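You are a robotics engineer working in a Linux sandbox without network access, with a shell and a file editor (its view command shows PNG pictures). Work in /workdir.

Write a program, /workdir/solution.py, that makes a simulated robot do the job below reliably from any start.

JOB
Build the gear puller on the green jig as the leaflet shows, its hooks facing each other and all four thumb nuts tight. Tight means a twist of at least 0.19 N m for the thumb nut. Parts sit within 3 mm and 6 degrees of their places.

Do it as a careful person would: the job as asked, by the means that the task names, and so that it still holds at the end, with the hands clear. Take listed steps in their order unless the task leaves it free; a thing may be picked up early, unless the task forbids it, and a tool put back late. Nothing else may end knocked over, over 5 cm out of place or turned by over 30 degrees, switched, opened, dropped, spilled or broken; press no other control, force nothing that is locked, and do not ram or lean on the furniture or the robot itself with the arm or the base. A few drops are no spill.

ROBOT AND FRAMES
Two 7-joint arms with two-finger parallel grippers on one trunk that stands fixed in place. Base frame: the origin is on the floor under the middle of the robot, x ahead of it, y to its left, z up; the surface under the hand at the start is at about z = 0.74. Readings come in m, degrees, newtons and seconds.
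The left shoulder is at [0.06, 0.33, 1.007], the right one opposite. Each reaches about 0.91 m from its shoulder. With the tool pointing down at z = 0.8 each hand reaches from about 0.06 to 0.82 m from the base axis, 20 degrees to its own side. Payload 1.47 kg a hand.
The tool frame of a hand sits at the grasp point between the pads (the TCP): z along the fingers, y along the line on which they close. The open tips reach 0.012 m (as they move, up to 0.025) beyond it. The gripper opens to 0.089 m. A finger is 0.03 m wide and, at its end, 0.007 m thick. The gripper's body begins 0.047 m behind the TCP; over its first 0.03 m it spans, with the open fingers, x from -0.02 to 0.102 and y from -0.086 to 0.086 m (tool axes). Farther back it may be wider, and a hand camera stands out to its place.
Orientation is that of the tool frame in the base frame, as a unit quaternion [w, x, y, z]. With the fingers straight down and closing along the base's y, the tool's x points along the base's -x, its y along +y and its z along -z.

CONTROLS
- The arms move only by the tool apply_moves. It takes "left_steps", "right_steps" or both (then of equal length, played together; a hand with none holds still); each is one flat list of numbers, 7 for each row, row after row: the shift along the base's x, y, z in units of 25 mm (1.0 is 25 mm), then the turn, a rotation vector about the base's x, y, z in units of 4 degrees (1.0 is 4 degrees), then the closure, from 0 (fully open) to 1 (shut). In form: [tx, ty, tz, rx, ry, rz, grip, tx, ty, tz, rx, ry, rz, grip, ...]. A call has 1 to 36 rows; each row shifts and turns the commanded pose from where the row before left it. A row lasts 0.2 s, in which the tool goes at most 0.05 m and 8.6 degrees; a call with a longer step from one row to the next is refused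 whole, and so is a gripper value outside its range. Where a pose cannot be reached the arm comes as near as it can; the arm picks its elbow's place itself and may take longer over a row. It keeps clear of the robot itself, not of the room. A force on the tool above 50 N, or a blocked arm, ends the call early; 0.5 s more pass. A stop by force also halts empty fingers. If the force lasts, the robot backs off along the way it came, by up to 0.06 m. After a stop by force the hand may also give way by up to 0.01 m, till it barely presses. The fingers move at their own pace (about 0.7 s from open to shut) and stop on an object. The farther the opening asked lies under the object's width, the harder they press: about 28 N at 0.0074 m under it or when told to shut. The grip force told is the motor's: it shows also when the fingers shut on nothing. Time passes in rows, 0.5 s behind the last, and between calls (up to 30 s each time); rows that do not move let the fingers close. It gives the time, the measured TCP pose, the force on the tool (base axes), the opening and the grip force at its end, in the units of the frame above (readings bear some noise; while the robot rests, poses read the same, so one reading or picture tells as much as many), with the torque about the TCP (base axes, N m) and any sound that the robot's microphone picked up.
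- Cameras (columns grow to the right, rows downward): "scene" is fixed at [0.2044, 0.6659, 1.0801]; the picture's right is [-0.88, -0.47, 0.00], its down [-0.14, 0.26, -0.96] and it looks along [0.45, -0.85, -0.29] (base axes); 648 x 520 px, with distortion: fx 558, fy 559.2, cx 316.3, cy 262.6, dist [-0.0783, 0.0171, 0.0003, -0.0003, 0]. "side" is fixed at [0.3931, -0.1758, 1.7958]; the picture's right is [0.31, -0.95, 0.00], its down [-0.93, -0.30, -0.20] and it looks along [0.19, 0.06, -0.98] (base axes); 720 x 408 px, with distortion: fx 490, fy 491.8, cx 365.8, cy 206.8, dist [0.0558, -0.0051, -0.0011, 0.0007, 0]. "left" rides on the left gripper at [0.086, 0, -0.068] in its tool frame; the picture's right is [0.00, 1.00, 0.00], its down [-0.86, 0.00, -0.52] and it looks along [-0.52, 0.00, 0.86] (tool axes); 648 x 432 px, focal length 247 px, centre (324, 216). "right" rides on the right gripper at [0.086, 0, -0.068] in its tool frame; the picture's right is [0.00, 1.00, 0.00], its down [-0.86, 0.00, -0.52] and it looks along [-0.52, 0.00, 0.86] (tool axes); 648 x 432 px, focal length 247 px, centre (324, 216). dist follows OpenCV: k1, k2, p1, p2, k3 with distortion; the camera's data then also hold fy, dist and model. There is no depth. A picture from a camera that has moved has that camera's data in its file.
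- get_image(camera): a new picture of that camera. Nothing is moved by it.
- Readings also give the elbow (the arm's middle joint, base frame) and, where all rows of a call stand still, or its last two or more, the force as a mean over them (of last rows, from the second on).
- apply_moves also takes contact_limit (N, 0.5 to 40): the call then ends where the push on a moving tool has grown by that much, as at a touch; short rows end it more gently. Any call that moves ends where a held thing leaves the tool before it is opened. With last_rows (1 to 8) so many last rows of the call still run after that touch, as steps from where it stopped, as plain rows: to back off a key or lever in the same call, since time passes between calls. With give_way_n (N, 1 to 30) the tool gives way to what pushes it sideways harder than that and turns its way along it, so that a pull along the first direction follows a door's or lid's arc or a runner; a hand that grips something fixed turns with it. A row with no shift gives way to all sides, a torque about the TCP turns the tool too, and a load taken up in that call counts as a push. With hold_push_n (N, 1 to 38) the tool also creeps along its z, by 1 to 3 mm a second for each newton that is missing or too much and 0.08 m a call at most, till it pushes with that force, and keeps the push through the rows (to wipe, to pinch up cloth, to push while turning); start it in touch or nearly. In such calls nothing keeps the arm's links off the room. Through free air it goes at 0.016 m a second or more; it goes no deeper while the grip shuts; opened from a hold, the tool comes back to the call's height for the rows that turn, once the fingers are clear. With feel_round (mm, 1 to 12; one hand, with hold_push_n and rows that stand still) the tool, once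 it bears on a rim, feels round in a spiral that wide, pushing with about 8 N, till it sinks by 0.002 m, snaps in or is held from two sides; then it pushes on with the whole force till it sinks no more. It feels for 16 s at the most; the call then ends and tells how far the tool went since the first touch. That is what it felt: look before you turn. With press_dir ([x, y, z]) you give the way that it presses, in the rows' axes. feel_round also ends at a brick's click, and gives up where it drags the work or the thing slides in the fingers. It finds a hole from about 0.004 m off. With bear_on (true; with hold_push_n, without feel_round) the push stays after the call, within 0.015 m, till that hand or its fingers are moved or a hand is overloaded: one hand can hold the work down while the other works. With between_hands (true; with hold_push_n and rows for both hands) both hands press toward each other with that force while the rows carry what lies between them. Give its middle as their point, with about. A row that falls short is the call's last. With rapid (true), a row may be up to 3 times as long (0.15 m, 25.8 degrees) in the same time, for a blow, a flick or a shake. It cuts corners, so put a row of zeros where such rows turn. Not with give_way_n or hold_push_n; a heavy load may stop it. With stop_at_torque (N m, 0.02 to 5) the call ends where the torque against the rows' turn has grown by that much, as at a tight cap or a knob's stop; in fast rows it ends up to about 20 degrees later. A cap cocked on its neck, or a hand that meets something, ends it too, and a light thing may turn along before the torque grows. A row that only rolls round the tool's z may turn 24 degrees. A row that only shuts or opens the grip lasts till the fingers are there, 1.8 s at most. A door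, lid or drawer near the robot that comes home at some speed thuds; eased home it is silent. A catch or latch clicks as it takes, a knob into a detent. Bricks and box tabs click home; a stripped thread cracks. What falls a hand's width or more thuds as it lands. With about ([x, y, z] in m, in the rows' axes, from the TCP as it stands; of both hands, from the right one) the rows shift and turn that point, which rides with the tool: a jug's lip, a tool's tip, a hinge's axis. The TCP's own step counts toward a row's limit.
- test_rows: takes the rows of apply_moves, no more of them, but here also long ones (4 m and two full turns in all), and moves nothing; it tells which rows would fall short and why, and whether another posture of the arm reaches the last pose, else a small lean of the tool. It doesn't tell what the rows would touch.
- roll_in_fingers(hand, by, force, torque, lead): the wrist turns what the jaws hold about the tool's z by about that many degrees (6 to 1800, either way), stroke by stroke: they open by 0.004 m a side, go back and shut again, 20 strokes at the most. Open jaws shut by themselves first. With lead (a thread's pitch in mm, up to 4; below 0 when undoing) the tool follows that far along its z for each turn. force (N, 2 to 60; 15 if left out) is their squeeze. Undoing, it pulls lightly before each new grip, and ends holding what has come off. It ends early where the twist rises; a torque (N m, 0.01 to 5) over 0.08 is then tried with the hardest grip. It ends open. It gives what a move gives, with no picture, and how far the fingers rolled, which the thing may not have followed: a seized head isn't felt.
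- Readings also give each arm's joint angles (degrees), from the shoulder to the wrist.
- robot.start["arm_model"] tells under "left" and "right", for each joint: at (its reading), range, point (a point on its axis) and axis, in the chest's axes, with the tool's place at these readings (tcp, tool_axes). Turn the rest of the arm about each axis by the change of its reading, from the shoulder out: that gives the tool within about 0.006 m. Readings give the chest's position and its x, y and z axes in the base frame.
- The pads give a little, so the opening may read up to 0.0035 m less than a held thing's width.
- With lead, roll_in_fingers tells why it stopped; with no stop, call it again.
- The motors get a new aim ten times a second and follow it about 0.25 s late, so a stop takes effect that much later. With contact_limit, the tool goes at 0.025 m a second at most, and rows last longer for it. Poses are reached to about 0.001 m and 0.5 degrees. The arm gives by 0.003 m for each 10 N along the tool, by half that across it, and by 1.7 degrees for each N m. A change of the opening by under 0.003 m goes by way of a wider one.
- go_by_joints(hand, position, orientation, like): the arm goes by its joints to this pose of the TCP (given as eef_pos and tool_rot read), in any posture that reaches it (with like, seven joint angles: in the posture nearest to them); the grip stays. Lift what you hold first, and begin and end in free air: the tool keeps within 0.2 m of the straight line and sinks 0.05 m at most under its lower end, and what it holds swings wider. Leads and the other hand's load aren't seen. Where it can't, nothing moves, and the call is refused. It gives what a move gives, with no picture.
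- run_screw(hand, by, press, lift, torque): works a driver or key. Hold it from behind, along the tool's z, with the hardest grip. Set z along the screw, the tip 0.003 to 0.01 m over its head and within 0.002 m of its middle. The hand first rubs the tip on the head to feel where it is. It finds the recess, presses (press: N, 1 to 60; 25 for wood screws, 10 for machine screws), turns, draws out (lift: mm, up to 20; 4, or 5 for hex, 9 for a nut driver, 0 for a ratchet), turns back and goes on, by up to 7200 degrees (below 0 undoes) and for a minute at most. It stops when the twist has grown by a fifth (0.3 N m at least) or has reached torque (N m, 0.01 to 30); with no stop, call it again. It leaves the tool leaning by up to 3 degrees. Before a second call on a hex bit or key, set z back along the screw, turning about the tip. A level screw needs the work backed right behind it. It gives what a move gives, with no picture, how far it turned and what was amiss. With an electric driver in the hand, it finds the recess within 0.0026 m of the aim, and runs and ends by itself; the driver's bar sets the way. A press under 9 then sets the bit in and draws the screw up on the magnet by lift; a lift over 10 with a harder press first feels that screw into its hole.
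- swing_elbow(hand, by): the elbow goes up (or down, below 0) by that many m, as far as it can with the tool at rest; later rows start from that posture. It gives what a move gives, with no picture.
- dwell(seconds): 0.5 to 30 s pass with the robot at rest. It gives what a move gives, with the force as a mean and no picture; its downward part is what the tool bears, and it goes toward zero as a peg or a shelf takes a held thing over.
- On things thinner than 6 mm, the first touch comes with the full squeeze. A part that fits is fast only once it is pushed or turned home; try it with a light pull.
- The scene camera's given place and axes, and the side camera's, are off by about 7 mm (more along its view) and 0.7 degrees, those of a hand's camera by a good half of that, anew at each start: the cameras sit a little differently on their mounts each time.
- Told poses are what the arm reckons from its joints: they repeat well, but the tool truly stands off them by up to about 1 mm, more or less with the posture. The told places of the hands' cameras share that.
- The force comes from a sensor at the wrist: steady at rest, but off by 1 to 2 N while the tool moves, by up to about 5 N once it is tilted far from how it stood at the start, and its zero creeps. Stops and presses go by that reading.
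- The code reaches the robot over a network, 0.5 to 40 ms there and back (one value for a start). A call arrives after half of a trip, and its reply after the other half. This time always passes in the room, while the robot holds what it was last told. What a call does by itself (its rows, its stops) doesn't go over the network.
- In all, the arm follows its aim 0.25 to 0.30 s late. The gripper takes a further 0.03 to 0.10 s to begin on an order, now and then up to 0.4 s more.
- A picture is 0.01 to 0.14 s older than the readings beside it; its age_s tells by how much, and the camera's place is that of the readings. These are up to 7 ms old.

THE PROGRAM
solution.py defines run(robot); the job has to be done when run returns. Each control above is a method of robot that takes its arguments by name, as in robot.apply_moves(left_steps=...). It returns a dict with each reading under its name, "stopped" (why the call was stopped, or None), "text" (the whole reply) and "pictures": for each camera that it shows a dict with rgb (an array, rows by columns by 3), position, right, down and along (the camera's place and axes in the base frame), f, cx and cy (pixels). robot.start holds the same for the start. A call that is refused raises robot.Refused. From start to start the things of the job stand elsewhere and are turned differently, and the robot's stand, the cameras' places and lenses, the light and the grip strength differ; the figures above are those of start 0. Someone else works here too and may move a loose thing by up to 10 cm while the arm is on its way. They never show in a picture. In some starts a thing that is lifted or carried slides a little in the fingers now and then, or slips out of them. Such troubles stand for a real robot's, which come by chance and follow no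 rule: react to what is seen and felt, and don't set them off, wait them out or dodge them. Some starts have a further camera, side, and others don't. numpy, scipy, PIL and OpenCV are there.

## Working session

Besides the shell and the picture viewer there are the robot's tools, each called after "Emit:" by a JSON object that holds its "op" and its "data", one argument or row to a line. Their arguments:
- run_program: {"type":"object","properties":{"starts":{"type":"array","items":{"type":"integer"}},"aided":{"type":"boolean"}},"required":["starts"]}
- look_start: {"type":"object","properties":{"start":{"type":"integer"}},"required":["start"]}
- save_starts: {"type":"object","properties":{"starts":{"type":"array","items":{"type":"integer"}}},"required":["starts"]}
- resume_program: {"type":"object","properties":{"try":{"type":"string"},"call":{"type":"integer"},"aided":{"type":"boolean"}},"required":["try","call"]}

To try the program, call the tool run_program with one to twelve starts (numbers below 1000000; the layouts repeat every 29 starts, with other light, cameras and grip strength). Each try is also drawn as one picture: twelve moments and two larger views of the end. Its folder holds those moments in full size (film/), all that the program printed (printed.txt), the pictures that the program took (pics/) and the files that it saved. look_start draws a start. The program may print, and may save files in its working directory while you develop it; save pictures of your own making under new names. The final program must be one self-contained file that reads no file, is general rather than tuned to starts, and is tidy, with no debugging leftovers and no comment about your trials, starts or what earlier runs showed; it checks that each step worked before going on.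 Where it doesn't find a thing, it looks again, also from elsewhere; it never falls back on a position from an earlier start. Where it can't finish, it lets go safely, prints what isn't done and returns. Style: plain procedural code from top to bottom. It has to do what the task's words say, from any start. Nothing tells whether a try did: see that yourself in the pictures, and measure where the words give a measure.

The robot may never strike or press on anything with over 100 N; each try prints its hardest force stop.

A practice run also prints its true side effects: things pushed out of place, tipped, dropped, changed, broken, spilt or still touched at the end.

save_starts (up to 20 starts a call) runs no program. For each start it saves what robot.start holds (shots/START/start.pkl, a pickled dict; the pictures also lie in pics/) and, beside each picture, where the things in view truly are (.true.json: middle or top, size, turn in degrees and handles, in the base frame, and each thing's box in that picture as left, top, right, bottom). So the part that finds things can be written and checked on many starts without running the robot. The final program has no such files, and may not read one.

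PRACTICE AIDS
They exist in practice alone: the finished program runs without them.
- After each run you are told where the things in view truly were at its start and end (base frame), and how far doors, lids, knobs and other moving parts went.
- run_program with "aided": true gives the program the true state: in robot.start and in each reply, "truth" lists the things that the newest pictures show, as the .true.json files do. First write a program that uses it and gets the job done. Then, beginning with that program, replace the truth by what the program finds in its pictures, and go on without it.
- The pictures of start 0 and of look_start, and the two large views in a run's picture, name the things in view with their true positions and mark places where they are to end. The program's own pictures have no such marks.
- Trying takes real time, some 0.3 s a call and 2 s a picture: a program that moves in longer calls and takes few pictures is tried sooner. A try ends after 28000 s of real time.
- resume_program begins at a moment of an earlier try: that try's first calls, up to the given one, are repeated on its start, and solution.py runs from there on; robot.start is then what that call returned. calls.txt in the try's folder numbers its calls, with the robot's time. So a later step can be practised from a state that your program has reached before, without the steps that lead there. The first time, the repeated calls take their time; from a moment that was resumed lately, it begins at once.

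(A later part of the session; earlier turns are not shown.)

```bash
cd /workdir && cat src/d_find.py
```

```text
# ---------------------------------------------------------------- finding things in the hands' pictures

FINGER_LINES = [((15.48, 46.2, 9.95), (15.48, 50.3, 9.95), 6), ((15.48, 51.7, 8.45), (15.48, 51.7, -6), 16),
                ((7.48, 58.68, -9), (7.48, 58.68, -27), 20), ((12, 44.72, 10.89), (-11, 44.72, 10.89), 20),
                ((-14.86, 44.72, 6), (-14.86, 44.72, -22), 30), ((6.48, 66, -34.2), (6.48, 78, -46.19), 30)]
LEAFLET_SIDES = [((-3, 210, 0), (70, 210, 186), 60)]
CELL = 1.5 * MM


def loop(outline):
    return np.vstack([outline, outline[:1]])


def leg_looks(hook):
    outline = np.vstack([arc(9.3, count=13, start=-90, span=180), [[-85, 5.3], [-92.2, 19.3], [-94.6, 19.0], [-96.6, -1.8],
                                                                   [-91.6, -5.4], [-85, -5.3]]])
    return {"origin": 0.044, "yaws": range(0, 360, 4), "skin": at_height(oblong(-70, -20, -2, 2), 16),
            "outlines": [(15.5, loop(shape * [1, hook] + [44, 0])) for shape in (outline, arc(4.8))]}


def spindle_outline(steps):
    """The outline of a round thing on its side, from (x, radius) along it."""
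    return loop(np.vstack([steps, np.array(steps[::-1]) * [1, -1]]))


# How each kind of thing looks from above: its outlines at their heights, its possible turns, points that bear its colour.
LOOKS = {
    "bolt": {"yaws": [0], "also": (0, 20, 40), "close": (0, 20, -20), "skin": at_height(arc(1.5, count=6), 38),
             "outlines": [(4, loop(arc(7))), (39, loop(arc(3.4)))]},
    "lying bolt": {"yaws": range(0, 360, 8), "skin": at_height(oblong(-10, 12, -2, 2), 8),
                   "outlines": [(5, spindle_outline([(-20, 7), (-14.7, 7), (-14.6, 4), (19, 4)]))]},
    "nut": {"yaws": [0], "skin": at_height(arc(8, count=12), 15),
            "outlines": [(15, loop(arc(radius))) for radius in (11.5, 4.2, 4.2)]},
    "upturned nut": {"yaws": [0], "skin": at_height(arc(6.5, count=12), 15), "favour": 0.14,
                     "outlines": [(11, loop(arc(11.5))), (15, loop(arc(4.2))), (15, loop(arc(4.2)))]},
    "lying nut": {"yaws": range(0, 360, 10), "skin": at_height(oblong(-3, 3, -4, 4), 22), "handicap": -0.05,
                  "outlines": [(12, spindle_outline([(-9.5, 8), (-5.7, 8), (-5.6, 11.5), (5.5, 11.5)]))]},
    "strap": {"yaws": range(0, 180, 5), "skin": at_height(oblong(-15, 15, -4, 4), 4),
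              "outlines": [(3, loop(outline)) for outline in (STRAP_OUTLINE, arc(4.7, 27.5), arc(4.7, -27.5))]},
    "yoke": {"yaws": range(0, 180, 4), "also": (0, 180), "skin": at_height(oblong(-6, 6, -18, 18), 16),
             "outlines": [(15.5, loop(outline)) for outline in (YOKE_OUTLINE, arc(4.8, 0, 32), arc(4.8, 0, -32))]
             + [(8, np.array([[x * 15, y], [x * 55, y]])) for x in (1, -1) for y in (5.2, -5.2)]},
    "left leg": leg_looks(-1),
    "right leg": leg_looks(1),
    "hook-up leg": {"origin": 0.044, "yaws": range(0, 180, 4), "also": (0, 180), "skin": at_height(oblong(-70, -20, -2, 2), 14),
                    "outlines": [(13, loop(oblong(-52, 53, -7.5, 7.5)))]},
    "hook-down leg": {"origin": 0.044, "yaws": range(0, 180, 4), "also": (0, 180), "skin": at_height(oblong(-70, -20, -2, 2), 21),
                      "outlines": [(20, loop(oblong(-52, 53, -7.5, 7.5)))], "handicap": 0.07},
    "jig": {"yaws": range(-42, 43, 3), "skin": at_height(arc(78, count=12), 0), "outlines": [(0, loop(oblong(-86, 86, -84, 84)))]},
}


def family(kind):
    return kind.split()[-1]


def camera_mount(pictures):
    """Where the camera sits on its hand, from the open fingers in its pictures."""
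    stack = np.array([picture["smooth"] for picture in pictures])
    mount, edges = MOUNT, wire_shape(FINGER_LINES)
    for blend, spans in ((stack.max(axis=0), (30, 24, 16, 10, 6, 4)), (stack.mean(axis=0), (3, 2, 1.5))):
        term = ({**pictures[0], "smooth": blend}, edges, lambda v: inverse(mount @ pose(v[:3], v[3:])), [])
        values, found, _ = fit([term], [6 * MM] * 3 + [0.5] * 3, spans)
        mount = mount @ pose(values[:3], values[3:])
    return mount, found[0]


def set_mount(picture, mount):
    """Gives a picture its camera's pose, and marks what the fingers cover."""
    pieces = finger_pieces(picture["opening"])
    clear = np.ones(picture["rgb"].shape[:2], np.float32)
    for piece in pieces:
        corners = np.clip(to_pixels(picture, apply(inverse(mount), piece * MM)), -9999, 9999)
        cv2.fillConvexPoly(clear, cv2.convexHull(corners.astype(np.int32)), 0)
    picture.update(mount=mount, view=inverse(picture["tool"] @ mount), fingers=(solid_shape(pieces), inverse(mount)),
                   clear=cv2.erode(clear, np.ones((7, 7)), borderValue=0))


def grid(window):
    """The x and y of the cells in a window (x0, x1, y0, y1), rows along x."""
    return np.meshgrid(np.arange(window[0], window[1], CELL), np.arange(window[2], window[3], CELL), indexing="ij")


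def from_above(picture, image, window, z):
    """An image in the picture's pixels, laid out on the window's cells at height z."""
    lens = np.array([[picture["f"], 0, picture["centre"][0]], [0, picture["f"], picture["centre"][1]], [0, 0, 1]])
    warp = lens @ picture["view"][:3] @ [[0, CELL, window[0]], [CELL, 0, window[2]], [0, 0, z], [0, 0, 1]]
    return cv2.warpPerspective(image, warp, grid(window)[0].shape[::-1], flags=cv2.INTER_LINEAR | cv2.WARP_INVERSE_MAP)


def slants(picture, window, z):
    """For each cell, how far it lies aside of the camera for each metre below it, as x + iy."""
    (x, y), eye = grid(window), inverse(picture["view"])[:3, 3]
    return ((x - eye[0] + 1j * (y - eye[1])) / (eye[2] - z) + 1e-9).astype(np.complex64)


def in_sight(picture, points):
    """Which points the leaflet doesn't hide from the camera."""
    to_sheet = np.array([[1, 0], [0, 1], [-1 / LEAFLET_SLOPE, 0]])
    eye, points = (apply(inverse(picture["leaflet"]), at) @ to_sheet for at in (inverse(picture["view"])[:3, 3], points))
    behind = np.maximum(points[..., 0], 0)
    across = eye[1] + (points[..., 1] - eye[1]) * eye[0] / (eye[0] - behind)
    return (behind == 0) | (np.abs(across) > LEAFLET_WIDTH / 2)


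def view_trust(picture, window, z):
    slant, along, (x, y) = slants(picture, window, z), picture["view"][2, :3], grid(window)
    shown = (slant.real * along[0] + slant.imag * along[1] > along[2]) & in_sight(picture, np.dstack([x, y, np.full_like(x, z)]))
    return from_above(picture, picture["clear"], window, z) * shown / (1 + np.abs(slant) ** 4)


def edges_of(image, rows_first, contrast):
    """Edges as complex numbers: the size is the strength, the angle twice the direction."""
    down, right = cv2.Scharr(image, -1, 0, 1) / 16, cv2.Scharr(image, -1, 1, 0) / 16
    edge = ((down + 1j * right if rows_first else right + 1j * down) ** 2).mean(axis=2)
    return -edge / (np.abs(edge) + contrast ** 2)


def edge_field(pictures, window, z):
    """The edges that lie at height z, as all the pictures show them together."""
    total, weight = 0, 0.1
    for picture in pictures:
        trust = view_trust(picture, window, z)
        total += trust * edges_of(from_above(picture, np.log(picture["smooth"] + 25), window, z), True, 0.15)
        weight += trust
    return total / weight


def shank_field(pictures, window, floor):
    """How well the two sides of an upright bolt show over each cell."""
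    total, weight = 0, 0.1
    for picture in pictures:
        plumb, (v, u) = to_pixels(picture, -picture["view"][:3, 2]), np.indices(picture["clear"].shape)
        ray = np.exp(-2j * np.arctan2(v - plumb[1], u - plumb[0]))
        upright = (edges_of(np.log(picture["smooth"] + 25), False, 0.1) * ray).real.astype(np.float32)
        sides = sum(from_above(picture, upright, window, floor + z * MM) for z in range(8, 37, 4)) / 8
        slant, (rows, columns) = slants(picture, window, floor), np.indices(sides.shape, np.float32)
        aside = 1j * slant / np.abs(slant) * np.float32(MM / CELL)
        left, right = (cv2.remap(sides, columns + off * aside.imag, rows + off * aside.real, cv2.INTER_LINEAR) for off in (4, -4))
        trust = view_trust(picture, window, floor + 20 * MM) / (1 + (0.2 / np.maximum(np.abs(slant), 0.01)) ** 2)
        total += trust * (np.minimum(left, right) / 2 + (left + right) / 4)
        weight += trust
    return total / weight


def match_outlines(fields, outlines, yaws):
    """Slides outlines, given as (height, points in mm), over the edge fields. Gives the best score and yaw per cell."""
    rows, columns = fields[outlines[0][0]].shape
    size = [fft.next_fast_len(cells + 150) for cells in (rows, columns)]
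    spectra = {z: fft.fft2(field, size) for z, field in fields.items()}
    best, best_yaw = np.full((rows, columns), -1.0), np.zeros((rows, columns))
    for yaw in yaws:
        patterns, count = {z: np.zeros(size, np.complex64) for z in fields}, 0
        for z, outline in outlines:
            corners = (outline @ [1, 1j]) * np.exp(1j * np.radians(yaw)) * MM / CELL
            way = np.r_[0, np.abs(np.diff(corners)).cumsum()]
            points = np.interp(np.linspace(0, way[-1], int(3 * way[-1]) + 2), way, corners)
            middles, steps = (points[1:] + points[:-1]) / 2, np.diff(points)
            cells = middles.real.round().astype(int), middles.imag.round().astype(int)
            np.add.at(patterns[z], cells, (steps / abs(steps)) ** 2)
            count += len(steps)
        total = sum(spectra[z] * fft.fft2(patterns[z]).conj() for z in fields)
        score = fft.ifft2(total).real[:rows, :columns] / count
        best, best_yaw = np.maximum(best, score), np.where(score > best, yaw, best_yaw)
    return best, best_yaw


def peaks(score, window, count):
    """The best matches, each as its cell and its x and y."""
    score, out = score.copy(), []
    for _ in range(count):
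        row, column = np.unravel_index(score.argmax(), score.shape)
        out.append(((row, column), window[0] + row * CELL, window[2] + column * CELL))
        cv2.circle(score, (int(column), int(row)), int(15 * MM / CELL), -1, -1)
    return out


def best_views(pictures, point, count=4):
    """The pictures that show this point, the nearest first."""
    views = []
    for picture in pictures:
        seen = apply(picture["view"], point)
        u, v = to_pixels(picture, seen).astype(int)
        if 0 <= v < len(picture["clear"]) and 0 <= u < len(picture["clear"].T) and picture["clear"][v, u] and in_sight(picture, point):
            views.append((length(seen), len(views), picture))
    return [picture for _, _, picture in sorted(views)[:count]]


def middle_of(kind, place):
    corners = SHAPES[kind]["corners"]
    return apply(place, (corners.max(axis=0) + corners.min(axis=0)) / 2)


def fit_thing(pictures, kind, place, spans=(4, 2, 1.5), others=(), free=False):
    """Lays a thing on its edges by sliding and turning it on its floor or, if free, in every way.

    Gives its pose and the share of its edges that was found.
    """
    middle = middle_of(kind, place)

    def moved(values):
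        x, y, yaw, z, roll, pitch = np.pad(values, (0, 6 - len(values)))
        return pose(middle + (x, y, z), (roll, pitch, yaw)) @ pose(-middle) @ place

    terms = [(picture, SHAPES[kind], lambda v, view=picture["view"]: view @ moved(v),
              [picture["fingers"]] + [(shape, picture["view"] @ frame) for shape, frame in others])
             for picture in pictures]
    values, found, _ = fit(terms, [4 * MM, 4 * MM, 15 if kind == "bolt" else 5] + [8 * MM, 10, 10] * free, spans)
    return moved(values), found.mean() if len(found) else 0.0


def best_of(fits):
    return max(fits, key=lambda item: item[1])


def fit_fallen(pictures, kind, start):
    """Fits a thing that may have fallen anywhere: flat on one of the floors, or else at any height and slant."""
    centre, fits = middle_of(kind, pose()), []
    for slant in ((0, 0, 0), (0, 22, 0), (0, -22, 0), (28, 0, 0), (-28, 0, 0)):
        fits.append(fit_thing(pictures, kind, start @ pose(centre, slant) @ pose(-centre), (7, 4, 2, 1.5), free=True))
        if fits[-1][1] > 0.5:
            break
    place, found = best_of(fits)
    x, y, z = apply(place, centre)
    offs = [abs(z - centre[2] - floor) for floor in FLOORS]
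    fits = [fit_thing(pictures, kind, flat(x, y, floor, azimuth(place[:, 0])) @ pose(centre * (-1, -1, 0)))
            for floor, off in zip(FLOORS, offs) if off < 0.012]
    return best_of(fits + [(place, found - 0.06)] * bool(place[2, 2] < 0.994 or min(offs) > 0.0035))


def colour_fits(picture, kind, place):
    """Whether a thing is brass, red, green or steel, as its kind should be. The table's colour counts as white."""
    pixels = to_pixels(picture, apply(picture["view"] @ place, LOOKS[kind]["skin"] * MM)).astype(np.float32)[None]
    colours = cv2.remap(picture["smooth"], pixels, None, cv2.INTER_LINEAR, borderMode=cv2.BORDER_REPLICATE)[0]
    red, green, blue = (np.median(colours, axis=0) + 3) / (np.median(picture["smooth"][:200:8, ::8], axis=(0, 1)) + 3)
    steel = blue > 0.85 * red
    return {"nut": not steel and green > 0.55 * red, "yoke": green < 0.6 * red, "jig": green > red,
            "leg": steel and green < 0.8}.get(family(kind), steel and green > 0.3)


def match_kind(pictures, window, kind, floor):
    """How well a kind of thing fits on a floor at each cell, and at what yaw."""
    looks = LOOKS[kind]
    fields = {z: edge_field(pictures, window, floor + z * MM) for z in {z for z, _ in looks["outlines"]}}
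    score, yaw = match_outlines(fields, looks["outlines"], looks["yaws"])
    if kind == "bolt":
        score = np.sqrt(np.maximum(score, 0) * np.maximum(shank_field(pictures, window, floor), 0)) * 1.7
    return score, yaw


def search(pictures, window, kind, count, floor=None):
    """Looks for a kind of thing on a floor or, with none given, at any height. Gives what may be one, with a score."""
    looks, heights = LOOKS[kind], [floor] if floor else TABLE + np.array([0, 13, 28, 42]) * MM
    scores, yaws = np.stack([match_kind(pictures, window, kind, height) for height in heights], axis=-1)
    out = []
    for cell, x, y in peaks(scores.max(axis=2), window, 5 * count):
        match, yaw, z = max(zip(scores[cell], yaws[cell], heights))
        views = best_views(pictures, (x, y, z + 0.01))
        starts = [flat(x, y, z, yaw + more) @ flat(looks.get("origin", 0), 0, 0) for more in looks.get("also", [0])]
        if len(out) < count and match > 0.15 and any(colour_fits(view, kind, starts[0]) for view in views):
            place, _ = best_of((fit_thing if floor else fit_fallen)(views, kind, start) for start in starts)
            found = np.mean([fit_thing([view], kind, place, (3, 1.5))[1] for view in views])
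            score = np.cbrt(match * found ** 2) - looks.get("handicap", 0) - 0.07 * (len(views) == 1)
            out.append({"kind": kind, "pose": place, "score": score})
    return out


def leaflet_foot(pictures, jig):
    """The pose of the leaflet's foot: the long straight edge on the table behind the jig, between the leaflet's sides."""
    window = (jig[0, 3] + 0.14, jig[0, 3] + 0.36, jig[1, 3] - 0.42, jig[1, 3] + 0.42)
    line = np.array([[0, -LEAFLET_WIDTH / 2], [0, LEAFLET_WIDTH / 2]]) / MM
    score, yaws = match_outlines({0: edge_field(pictures, window, TABLE)}, [(0, line)], np.arange(-12, 12.1, 0.5))
    cell, x, y = peaks(score, window, 1)[0]
    sides, fits = wire_shape(LEAFLET_SIDES), []
    for aside in np.arange(-0.042, 0.043, 0.006):
        foot = flat(x, y, TABLE, yaws[cell]) @ flat(0, aside, 0)
        terms = [(picture, sides, lambda v, at=picture["view"] @ foot: at @ flat(*v, 0), [picture["fingers"]]) for picture in pictures]
        values, found, _ = fit(terms, (MM, 4 * MM))
        fits.append((foot @ flat(0, values[1], 0), found.sum()))
    return best_of(fits)[0]
```

```bash
cd /workdir && cat src/e_arm.py src/f_plan.py
```

```text
# ---------------------------------------------------------------- moving the arms

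HANDS = ("right", "left")
SIDE, OTHER_HAND = {"left": 1, "right": -1}, {"left": "right", "right": "left"}
SHOULDER = {"left": np.array([0.06, 0.33, 1.007]), "right": np.array([0.06, -0.33, 1.007])}
UPPER_ARM, FOREARM, HAND_LENGTH, WRIST_OFFSET = 0.2977, 0.3512, 0.247, 0.076
BODY_POINTS = np.array(list(product((-45, 115), (-45, 45), (-48, -100)))) * MM


def pointing(side, tilt=0.0, lean=0.0):
    """A tool that points down, its camera towards the azimuth side, its fingers tilted that way and leaning across."""
    return pose(turn=(0, 0, side)) @ pose(turn=(0, -tilt, 0)) @ pose(turn=(180 + lean, 0, 0))


def reach(hand, tools):
    """For tool poses: the arm's length that is to spare (m) and the roll of the wrist (degrees)."""
    way, x, z = tools[..., :3, 3] - SHOULDER[hand], tools[..., :3, 0], tools[..., :3, 2]
    out = unit(way - (way * z).sum(axis=-1, keepdims=True) * z)
    spare = UPPER_ARM + FOREARM - np.linalg.norm(way - HAND_LENGTH * z - WRIST_OFFSET * out, axis=-1)
    return spare, np.degrees(np.arctan2((np.cross(out, x) * z).sum(axis=-1), (out * x).sum(axis=-1)))


def posture(hand, tool):
    """The joint angles that reach a pose with the elbow up and the hand in the plane of the arm."""
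    way, z = tool[:3, 3] - SHOULDER[hand], tool[:3, 2]
    out = unit(way - (way @ z) * z)
    normal, wrist = np.cross(out, z), way - HAND_LENGTH * z - WRIST_OFFSET * out
    span = min(length(wrist), UPPER_ARM + FOREARM - 1e-6)
    rise = np.degrees(np.arccos((UPPER_ARM ** 2 + span ** 2 - FOREARM ** 2) / (2 * UPPER_ARM * span))) + 10.16
    fall = np.degrees(np.arccos((FOREARM ** 2 + span ** 2 - UPPER_ARM ** 2) / (2 * FOREARM * span))) + 12.75
    upper, fore = (apply(pose(turn=-angle * normal), unit(wrist)) for angle in (rise, -fall))
    axes = Rotation.from_matrix(np.column_stack([np.cross(normal, upper), normal, upper]))
    first, second, third = axes.as_euler("ZYZ", degrees=True)
    if abs(third) > 90:
        first, second, third = wrapped(first + 180), -second, wrapped(third + 180)
    bend = np.degrees(np.arctan2(np.cross(fore, z) @ normal, fore @ z))
    sign = -SIDE[hand]
    return np.array([sign * first, second, sign * third, rise + fall, 0, bend, sign * reach(hand, tool)[1]])


def tool_of(job, hand):
    w, x, y, z = job["reading"][hand + "_tool_rot"]
    return pose(job["reading"][hand + "_eef_pos"], Rotation.from_quat([x, y, z, w]).as_rotvec(degrees=True))


def opening_of(job, hand):
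    return job["reading"][hand + "_opening"]


def send(job, hand, poses, **options):
    """Leads the arm's aim through the poses, one to a row. Gives why the arm stopped early, or None."""
    for first in range(0, len(poses), 36):
        steps = []
        for target in poses[first:first + 36]:
            aim, job["aim"][hand] = job["aim"][hand], target
            steps += [*(target - aim)[:3, 3] / 0.025, *turn_between(aim, target) / 4, job["grip"][hand]]
        job["reading"] = job["robot"].apply_moves(**{hand + "_steps": np.round(steps, 6).tolist()}, **options)
        log_reply(job, hand, "rows %d %s" % (len(steps) // 7, options or ""))  #DBG
        stopped = job["reading"]["stopped"] or ("out of reach" if "out of reach" in job["reading"]["text"] else None)
        if stopped:
            job["aim"][hand] = tool_of(job, hand)
            return stopped
    return None


def way_between(hand, start, end, step):
    """Poses on the straight line to the end, turning the way that keeps the wrist within its range."""
    def split(tool):
        swing = Rotation.align_vectors([tool[:3, 2]], [-UP])[0].as_rotvec(degrees=True)
        side = azimuth(pose(turn=-swing)[:3, :3] @ tool[:3, 0])
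        return np.r_[tool[:3, 3], swing, wrapped(side - azimuth(tool[:3, 3] - SHOULDER[hand]))]

    def poses_at(shares):
        return [pose(row[:3], row[3:6]) @ pointing(row[6] + azimuth(row[:3] - SHOULDER[hand]))
                for row in first + np.outer(shares, last - first)]

    first, last, shares = split(start), split(end), np.linspace(0, 1, 25)
    poses = poses_at(shares)
    rows = np.cumsum([0] + [max(length((b - a)[:3, 3]) / step, length(turn_between(a, b)) / 7.5) for a, b in zip(poses, poses[1:])])
    return poses_at(np.interp(np.linspace(0, rows[-1], int(rows[-1]) + 2)[1:], rows, shares))


def glide(job, hand, *targets, step=0.03):
    """Moves through free air. What the tool misses its target by is partly made up for in the next move."""
    poses = [job["aim"][hand]]
    for target in targets:
        poses += way_between(hand, poses[-1], target, step)
    stopped = send(job, hand, poses[1:])
    aim, tool = job["aim"][hand], tool_of(job, hand)
    miss, turn = (tool - aim)[:3, 3], turn_between(aim, tool)
    log(job, "   . miss", hand[0], miss / MM, turn, "spare", reach(hand, aim)[0] / MM)  #DBG
    share = 1.0 if length(miss) > 2 * MM or length(turn) > 1.5 else 0.25
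    job["aim"][hand] = shifted(pose(aim[:3, 3], turn * share) @ pose(-aim[:3, 3]) @ aim, miss * share)
    return stopped


def move(job, hand, *targets, step=0.03):
    """Moves through the targets; stuck on the way, the arm goes up and over by its joints. Gives whether it got there."""
    stopped = glide(job, hand, *targets, step=step)
    if stopped and "left the tool" not in stopped:
        log(job, "STUCK", stopped, job["reading"]["text"][-300:].replace("\n", " "))  #DBG
        glide(job, hand, risen(hand, job["aim"][hand], 0.05), drawn_in(job, hand, job["aim"][hand], 0.93))
        straighten_arm(job, hand, drawn_in(job, hand, targets[-1], 0.93))
        stopped = glide(job, hand, risen(hand, targets[-1], 0.04), targets[-1])
    return not stopped


def lower(job, hand, target, step, limit):
    """Goes straight down to the target, or until the tool meets something. Gives how high above it the tool ends."""
    height = (job["aim"][hand] - target)[2, 3]
    if length(turn_between(job["aim"][hand], target)) > 3 or length((job["aim"][hand] - target)[:2, 3]) > 0.005:
        glide(job, hand, raised(target, height))
    poses = [raised(target, rise) for rise in np.linspace(height, 0, int(abs(height) / step) + 2)[1:]]
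    if send(job, hand, poses, contact_limit=limit):
        job["aim"][hand] = raised(target, (tool_of(job, hand) - target)[2, 3])
    return (tool_of(job, hand) - target)[2, 3]


def risen(hand, tool, by):
    """The tool straight above its place: by so much, or as far as the arm reaches."""
    while by > 0 and reach(hand, raised(tool, by))[0] < 0.002:
        by -= 0.002
    return raised(tool, max(by, 0.0))


def lift(job, hand, by):
    glide(job, hand, risen(hand, job["aim"][hand], by), step=0.012)


def set_opening(job, hand, opening):
    job["grip"][hand] = float(np.clip(1 - opening / WIDE_OPEN, 0, 1))


def work_fingers(job, hand, opening):
    set_opening(job, hand, opening)
    send(job, hand, [job["aim"][hand]])


def straighten_arm(job, hand, tool):
    """Goes to a pose in free air by the joints, into the plain posture, if the arm can."""
    x, y, z, w = Rotation.from_matrix(tool[:3, :3]).as_quat().tolist()
    try:
        job["reading"] = job["robot"].go_by_joints(hand=hand, position=tool[:3, 3].tolist(), orientation=[w, x, y, z],
                                                   like=posture(hand, tool).tolist())
        job["aim"][hand] = tool_of(job, hand) if job["reading"]["stopped"] else tool
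        log_reply(job, hand, "joints")  #DBG
    except job["robot"].Refused:
        log(job, "REFUSED joints", show(tool))  #DBG
        glide(job, hand, tool)


def parking(hand):
    return shifted(pointing(30 * SIDE[hand]), (0.36, 0.50 * SIDE[hand], 1.05))


def is_parked(job, hand):
    return length((job["aim"][hand] - parking(hand))[:3, 3]) < 0.02


def drawn_in(job, hand, tool, height):
    """The tool at this height or above, drawn towards its shoulder until it is in easy reach and clear of the leaflet."""
    tool = raised(tool, max(0.0, height - tool[2, 3]))
    back = unit((SHOULDER[hand] - tool[:3, 3]) * [1, 1, 0]) * 0.005
    for _ in range(80):
        ahead, _, up = apply(inverse(job["leaflet"]) @ tool, BODY_POINTS).T
        if reach(hand, tool)[0] > 0.004 and (ahead < up / LEAFLET_SLOPE - 0.025).all():
            break
        tool = shifted(tool, back)
    return tool


def crossing(job, hand, target, height):
    """The poses by which the tool goes up, over everything on the table, and to above the target."""
    start = job["aim"][hand]
    if length((target - start)[:2, 3]) < 0.012 and length(turn_between(start, target)) < 12:
        return []
    ends = [risen(hand, tool, min(height - tool[2, 3], 0.06)) for tool in (start, target)]
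    return [ends[0], drawn_in(job, hand, start, height), drawn_in(job, hand, target, height), ends[1]]


def park(job, hand):
    return is_parked(job, hand) or move(job, hand, *crossing(job, hand, parking(hand), 0.95)[:2], parking(hand), step=0.045)


def travel(job, hand, target):
    """Takes the empty hand to a pose, with the other hand out of the way. Gives whether it got there."""
    way = crossing(job, hand, target, 0.89)
    if not park(job, OTHER_HAND[hand]) or (way and not move(job, hand, *way[:3], step=0.045)):
        return False
    if way and np.abs(job["reading"][hand + "_joint angles"] - posture(hand, way[2])).max() > 15:
        straighten_arm(job, hand, way[2])
    return move(job, hand, *way[3:], target)


def take_picture(job, hand):
    shot = job["robot"].get_image(camera=hand)
    job["truth"] = shot.get("truth")  #DBG
    shot = shot["pictures"][hand]
    picture = {"rgb": shot["rgb"], "smooth": cv2.GaussianBlur(shot["rgb"].astype(np.float32), (0, 0), 0.6),
               "f": shot["f"], "centre": np.array([shot["cx"], shot["cy"]]) - 0.5,
               "tool": tool_of(job, hand), "opening": opening_of(job, hand), "leaflet": job["leaflet"]}
    set_mount(picture, job["mount"][hand])
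    log_picture(job, hand, picture)  #DBG
    return picture


# ---------------------------------------------------------------- choosing grasps

MAP_CORNER, MAP_SIZE = np.array([0.1, -0.75]), (1000, 1500)
MARGINS = (1, 2, 4)
SYMMETRY = {"bolt": 60, "nut": 15, "strap": 180}


def everything(job):
    return [job["jig"]] + job["fixtures"] + job["seated"] + job["loose"]


def box_points(x, y, z, spacing):
    """Points over the faces of a box that is given by its three ranges in mm."""
    axes = [np.linspace(low, high, int(np.ceil(abs(high - low) / spacing)) + 1) for low, high in (x, y, z)]
    points = np.stack(np.meshgrid(*axes), axis=-1).reshape(-1, 3)
    return points[(points == [x[0], y[0], z[0]]).any(axis=1) | (points == [x[1], y[1], z[1]]).any(axis=1)] * MM


@lru_cache(None)
def gripper_points(opening, width):
    """Points over a gripper that stands at this opening, with its tips as far out as they come on a part of this width."""
    pad, tip = opening / 2 / MM, tip_reach(width) / MM
    finger = np.vstack([box_points((-15.5, 15.5), (pad, pad + 7), (tip - 36, tip), 7),
                        box_points((-8, 8), (pad + 8, pad + 14.5), (tip - 36, tip - 14), 9),
                        box_points((-17, 17), (pad, pad + 34), (-50, tip - 44), 18)])
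    return np.vstack([finger, finger * [1, -1, 1], box_points((-42, 112), (-45, 45), (-100, -48), 30)])


def relief(job):
    """Maps in mm cells of how high things stand, grown sideways by each of the margins."""
    heights = np.full(MAP_SIZE, TABLE - MM, np.float32)
    tops = [apply(thing["pose"], piece) for thing in everything(job) for piece in SHAPES[thing["kind"]]["pieces"]]
    for rise in np.arange(0, 0.3, 0.005):
        band = oblong(rise / LEAFLET_SLOPE - 0.009, 0.16, -LEAFLET_WIDTH / 2 - 0.007, LEAFLET_WIDTH / 2 + 0.007)
        tops.append(apply(job["leaflet"], at_height(band, rise + 0.005)))
    for top in sorted(tops, key=lambda corners: corners[:, 2].max()):
        cells = ((top[:, :2] - MAP_CORNER) / MM * 16)[:, ::-1].astype(np.int32)
        cv2.fillConvexPoly(heights, cv2.convexHull(cells), float(top[:, 2].max()), shift=4)
    return [cv2.dilate(heights, cv2.getStructuringElement(cv2.MORPH_ELLIPSE, (2 * m + 1, 2 * m + 1))) for m in MARGINS]


def crowding(maps, tool, points):
    """The cost of how near the points of a tool come to things: 0 with room to spare, infinite in collision."""
    points = apply(tool, points)
    cells = tuple(np.clip(((points[:, :2] - MAP_CORNER) / MM).round().astype(int), 0, np.array(MAP_SIZE) - 1).T)
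    for heights, cost in zip(maps[::-1], (0, 4, 14)):
        if (points[:, 2] > heights[cells]).all():
            return cost
    return np.inf


def grasps_at(use, site, sides, width, touch, lows, tilts, slides=(0,), leans=(0,), cost=0.0):
    """Grasps round a site of a part (all in mm and degrees, in the part's frame).

    Their use is to "seat" the part, to "turn" it over, or only to "move" it to a better place. The pads should
    cover the patch touch = (half its length, lowest z, highest z). A low is the height of the lowest fingertip;
    a slide moves the fingers towards the camera's side.
    """
    half, bottom, top = touch
    patch = np.array([[x, 0, z] for x in np.linspace(-half, half, 7) for z in np.linspace(bottom, top, 7)])
    tip, grasps = tip_reach(width * MM) / MM, []
    corners = prism(oblong(-15.5, 15.5, -width / 2 - 7, width / 2 + 7), tip, tip)
    for low, tilt, slide, lean in product(lows, tilts, slides, leans):
        tool = shifted(pointing(0, tilt, lean), (slide, 0, (bottom + top) / 2))
        tool = shifted(tool, tool[:3, 2] * (low - apply(tool, corners)[:, 2].min()) / tool[2, 2])
        x, _, z = apply(inverse(tool), patch).T
        covered = ((np.abs(x) < 15) & (z < tip - 0.3) & (z > tip - 36)).mean()
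        if covered > 0.12:
            tool[:3, 3] *= MM
            price = cost + 0.25 * abs(tilt) + 2.0 * abs(lean) + 0.4 * abs(slide) + 15 * (1 - covered)
            grasps += [{"tool": flat(site[0] * MM, site[1] * MM, 0, side) @ tool, "width": width * MM, "cost": price,
                        "low": low * MM, "side": side, "use": "move" if lean else use} for side in sides]
    return grasps


ALL_ROUND, LENGTHWISE, CROSSWISE = range(0, 360, 15), (0, 180), (90, 270)
LEANS = (0, 4, -4, 8, -8, 16, -16, 24, -24)
LEG_GRASPS = [grasp for use, x, width, cost in (("seat", -41, 15, 0), ("seat", -34, 15.5, 2), ("turn", -24, 16, 8),
                                                ("seat", -52, 14, 4), ("move", -63, 13, 12)) for side in LENGTHWISE
              for grasp in grasps_at(use, (x, 0), [side], width, (14, 1, 15), (2, 12.6), range(0, 43, 6), (0,), LEANS, cost + side / 60)]
EDGEWISE_LEG_GRASPS = [grasp for use, x in (("turn", -24), ("move", -41), ("move", -60))
                       for grasp in grasps_at(use, (x, 0), LENGTHWISE, 16, (14, 3, 16), (2,), range(0, 43, 6), (0,), LEANS[:5])]
GRASPS = {
    "bolt": grasps_at("seat", (0, 0), ALL_ROUND, 8, (0, 24, 37), (21,), (0, 6, 12), (0, 5, -5))
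    + grasps_at("seat", (0, 0), ALL_ROUND, 8, (0, 22, 37), (16,), range(18, 43, 6), (0, 5, -5))
    + grasps_at("move", (0, 0), ALL_ROUND, 8, (0, 22, 37), (16,), (48, 54), (0, -6)),
    "nut": grasps_at("seat", (0, 0), ALL_ROUND, 23.5, (0, 4.5, 14.5), (3.5,), (0,))
    + grasps_at("seat", (0, 0), ALL_ROUND, 23.5, (0, 4.5, 14.5), (2.5,), (12,), cost=45)
    + grasps_at("move", (0, 0), ALL_ROUND, 23.5, (0, 4.5, 14.5), (1.5,), range(0, 49, 6), (0, 5, 9, -5, -9)),
    "strap": grasps_at("seat", (0, 0), LENGTHWISE, 20, (14, 0.7, 3.3), (0.2,), (0, 2, 4))
    + [grasp for x in (10, -10, 20, -20, 30, -30)
       for grasp in grasps_at("move", (x, 0), LENGTHWISE, 20, (14, 0.7, 3.3), (0.2,), (0, 3), cost=abs(x) / 3)]
    + grasps_at("move", (0, 0), CROSSWISE, 75, (4, -2, 6), (-4, -8, -12), range(0, 49, 6), (0, 6), cost=10)
    + grasps_at("move", (0, 0), CROSSWISE, 75, (4, -2, 6), (0.2,), range(0, 37, 6), (0, 6, 11), cost=25)
    + [grasp for x in (0, 18, -18)
       for grasp in grasps_at("move", (x, 0), LENGTHWISE, 20, (14, 0.7, 3.3), (0.2,), (8, 14, 20, 26), (0, 6), cost=50)],
    "yoke": grasps_at("seat", (0, 0), LENGTHWISE, 84, (3, 1, 15), (1.5,), range(0, 43, 6), (0, 6))
    + [grasp for x, side in product((31, -31), LENGTHWISE)
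       for grasp in grasps_at("move", (x, 0), [side], 11, (14, 7, 9), (1.5,), range(0, 37, 6), (0,), LEANS[:7], 10)]
    + [grasp for y, side in ((-23, 90), (-28, 90), (23, 270), (28, 270))
       for grasp in grasps_at("move", (0, y), [side], 22.5, (14, 1, 15), (2,), range(0, 49, 6), (0,), LEANS[:5], abs(y) - 15)],
    "left leg": LEG_GRASPS,
    "right leg": LEG_GRASPS,
    "hook-up leg": EDGEWISE_LEG_GRASPS,
    "hook-down leg": EDGEWISE_LEG_GRASPS,
    "lying bolt": grasps_at("turn", (6, 0), [0], 8, (10, 4.5, 5.5), (1,), [-32], [-9.5])
    + grasps_at("move", (4, 0), LENGTHWISE, 8, (12, 4.5, 5.5), (1,), range(0, 43, 6), (0,), LEANS[:7])
    + grasps_at("move", (0, 0), CROSSWISE, 39.3, (3, 3, 7), (1,), range(0, 31, 6), (0, 6, 11, -6, -11), cost=15),
    "lying nut": grasps_at("turn", (0, 0), [0], 23.5, (5, 11, 12), (1,), [-32], [2])
    + grasps_at("move", (0, 0), LENGTHWISE, 23.5, (5, 11, 12), (2,), range(0, 43, 6), (0,), LEANS),
    "upturned nut": grasps_at("turn", (0, 0), ALL_ROUND, 16.1, (0, 12, 15), (11.8,), [0])
    + grasps_at("move", (0, 0), ALL_ROUND, 23.5, (0, 0.5, 10.5), (1.5,), range(0, 43, 6), (0, 5, -5)),
}
TAKING_OVER = {"leg": grasps_at("move", (-62, 0), LENGTHWISE, 14, (14, 1, 15), (-2,), [0]),
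               "nut": grasps_at("move", (0, 0), LENGTHWISE, 23.5, (0, 4.5, 14.5), (6.5,), [0])}
MEETING_PLACE = (0.45, 0, 0.92)


def tool_cost(maps, hand, tool, points):
    """The cost of working at this tool pose, from the arm's reach and the room round the fingers."""
    spare, roll = reach(hand, np.array([tool, raised(tool, 0.055)]))
    wrist = apply(tool, (0, 0, -HAND_LENGTH))
    across = -SIDE[hand] * azimuth(wrist - SHOULDER[hand])
    if spare.min() < 0.002 or spare.max() > 0.36 or np.abs(roll).max() > 162 or wrist[0] < 0.22 or across > 56:
        return np.inf
    return crowding(maps, tool, points) + max(0.0, 0.012 - spare.min()) * 300 + abs(roll[0]) / 90 + max(0.0, across - 42) * 1.5


def best_gap(maps, hand, tool, width):
    """The cost of a tool pose with the fingers apart for a part of this width, and the opening that suits it."""
    wide, narrow = (min(width + more, WIDE_OPEN) for more in (0.012, 0.005))
    cost = tool_cost(maps, hand, tool, gripper_points(wide, width))
    if cost < 4:
        return cost, wide
    return min((cost, wide), (tool_cost(maps, hand, tool, gripper_points(narrow, width)) + 3, narrow))


def best_seating(maps, hand, kind, seat, held, width):
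    """The cheapest of the like ways to put a held part on its seat: cost, the part's pose, opening to let go."""
    ways = []
    for turn in range(0, 360, SYMMETRY.get(kind, 360)):
        place = seat @ flat(0, 0, 0, turn)
        cost, opening = best_gap(maps, hand, place @ inverse(held), width)
        ways.append((cost, turn, place, opening))
    cost, _, place, opening = min(ways, key=lambda way: way[:2])
    return cost, place, opening


def meeting(hand, held, kind):
    """The poses of the giving and the taking tool at which a part, held as this kind, can change hands. Or None."""
    centred = pose(-middle_of(kind, pose()))
    for yaw, roll, grasp in product(LENGTHWISE, (45, -45, 90, -90), TAKING_OVER[family(kind)]):
        place = flat(*MEETING_PLACE, yaw) @ pose(turn=(roll, 0, 0)) @ centred
        tools = place @ inverse(held), place @ grasp["tool"]
        if all(tool[0, 0] > 0.5 and tool[2, 2] < 0.15 and tool[1, 2] * side < -0.5 for tool, side in zip(tools, (SIDE[hand], -SIDE[hand]))):
            return tools
    return None


def grasp_prices(job, maps, kind, step):
    """The costs, by (hand, number of grasp), of the grasps that seat a part for a step, or turn it the way that is wanted."""
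    prices, wanted, seat = {}, step["kind"], job["jig"]["pose"] @ step["seat"]
    for hand, (number, grasp) in product(HANDS, enumerate(GRASPS[kind])):
        if grasp["use"] == ("seat" if kind == wanted else "turn"):
            held, cost = inverse(grasp["tool"]), 0
            if kind == wanted:
                cost = best_seating(maps, hand, kind, seat, held, grasp["width"])[0]
            elif family(kind) == "leg" and not meeting(hand, held @ LIES[kind] @ inverse(LIES[wanted]), wanted):
                cost = np.inf
            if cost < np.inf:
                prices[hand, number] = cost + grasp["cost"]
    return prices


def best_grasp(maps, part, prices):
    """The cheapest grasp on a part, given their prices. Grasps like those that have failed on it cost more."""
    best, grasps = {"cost": np.inf}, GRASPS[part["kind"]]
    for (hand, number), price in sorted(prices.items(), key=lambda item: item[1]):
        if price >= best["cost"]:
            break
        grasp = grasps[number]
        tool = part["pose"] @ grasp["tool"]
        cost, opening = best_gap(maps, hand, tool, grasp["width"])
        cost += 12 * sum(length(turn_between(tool, failed)) < 10 for failed in part.get("failed", []))
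        if price + cost < best["cost"]:
            best = {"cost": price + cost, "hand": hand, "grasp": grasp, "opening": opening, "part": part}
    return best


def plan_fetch(job, parts, step, only_move=False):
    """Which of these like parts to take for a step and how: directly if that is good, or else by way of the table."""
    maps, kind = relief(job), parts[0]["kind"]
    direct = {key: price + 3 * is_parked(job, key[0]) for key, price in grasp_prices(job, maps, kind, step).items()}
    by_table = {(hand, number): grasp["cost"] + 25 + min(direct.values(), default=np.inf) + 3 * is_parked(job, hand)
                for hand, (number, grasp) in product(HANDS, enumerate(GRASPS[kind]))}
    plans = []
    for part in parts:
        plan = best_grasp(maps, part, by_table)
        plans.append({**plan, "direct": False, "cost": plan["cost"] + 10 * part.get("moves", 0)})
        if part["pose"][2, 3] in FLOORS and not only_move:
            plans.append({**best_grasp(maps, part, direct), "direct": True})
    return {**min(plans, key=lambda plan: plan["cost"]), "step": step}


def tool_to_leave(hold, place):
    """The tool's pose that leaves a held part at a place on the table, a little above it if the fingers reach lower."""
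    tool = place @ inverse(hold["held"])
    return raised(tool, max(0.0, TABLE + 0.2 * MM - apply(tool, gripper_points(hold["width"], hold["width"]))[:, 2].min()))


def plan_put_down(job, hold, step):
    """A free place on the table where a held part can be left and then taken well, and the opening to let go of it."""
    part, hand, jig = hold["part"], hold["hand"], job["jig"]["pose"]
    maps, corners = relief(job), SHAPES[part["kind"]]["corners"]
    prices = grasp_prices(job, maps, part["kind"], step)
    taken = np.vstack([points_of(thing) for thing in everything(job)])[:, :2]
    middle = middle_of(part["kind"], pose()) * [1, 1, 0]
    room = np.linalg.norm(corners[:, :2] - middle[:2], axis=1).max() + 0.04
    spots = [jig[:2, 3] + (x, y) for x in np.arange(-0.24, 0.05, 0.02) for y in np.arange(-0.28, 0.29, 0.02) if max(-x, abs(y)) > 0.11]
    spots.sort(key=lambda spot: max(0.0, room - np.linalg.norm(taken - spot, axis=1).min()) * 10 + length(spot - jig[:2, 3]))
    best = (np.inf, part["pose"], hold["width"] + 0.005)
    for rank, (x, y) in enumerate(spots[:200:4]):
        if best[0] < 2 * rank + min(prices.values(), default=0) + 4:
            break
        for yaw in range(0, 360, 30):
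            place = flat(x, y, TABLE, yaw) @ pose(-middle)
            cost, opening = best_gap(maps, hand, tool_to_leave(hold, place), hold["width"])
            cost += 2 * rank + length(turn_between(job["aim"][hand] @ hold["held"], place)) / 90
            if cost < best[0]:
                cost += min(best_grasp(maps, {"kind": part["kind"], "pose": place}, prices)["cost"], 200)
                best = min(best, (cost, place, opening), key=lambda item: item[0])
    return best[1:]
```

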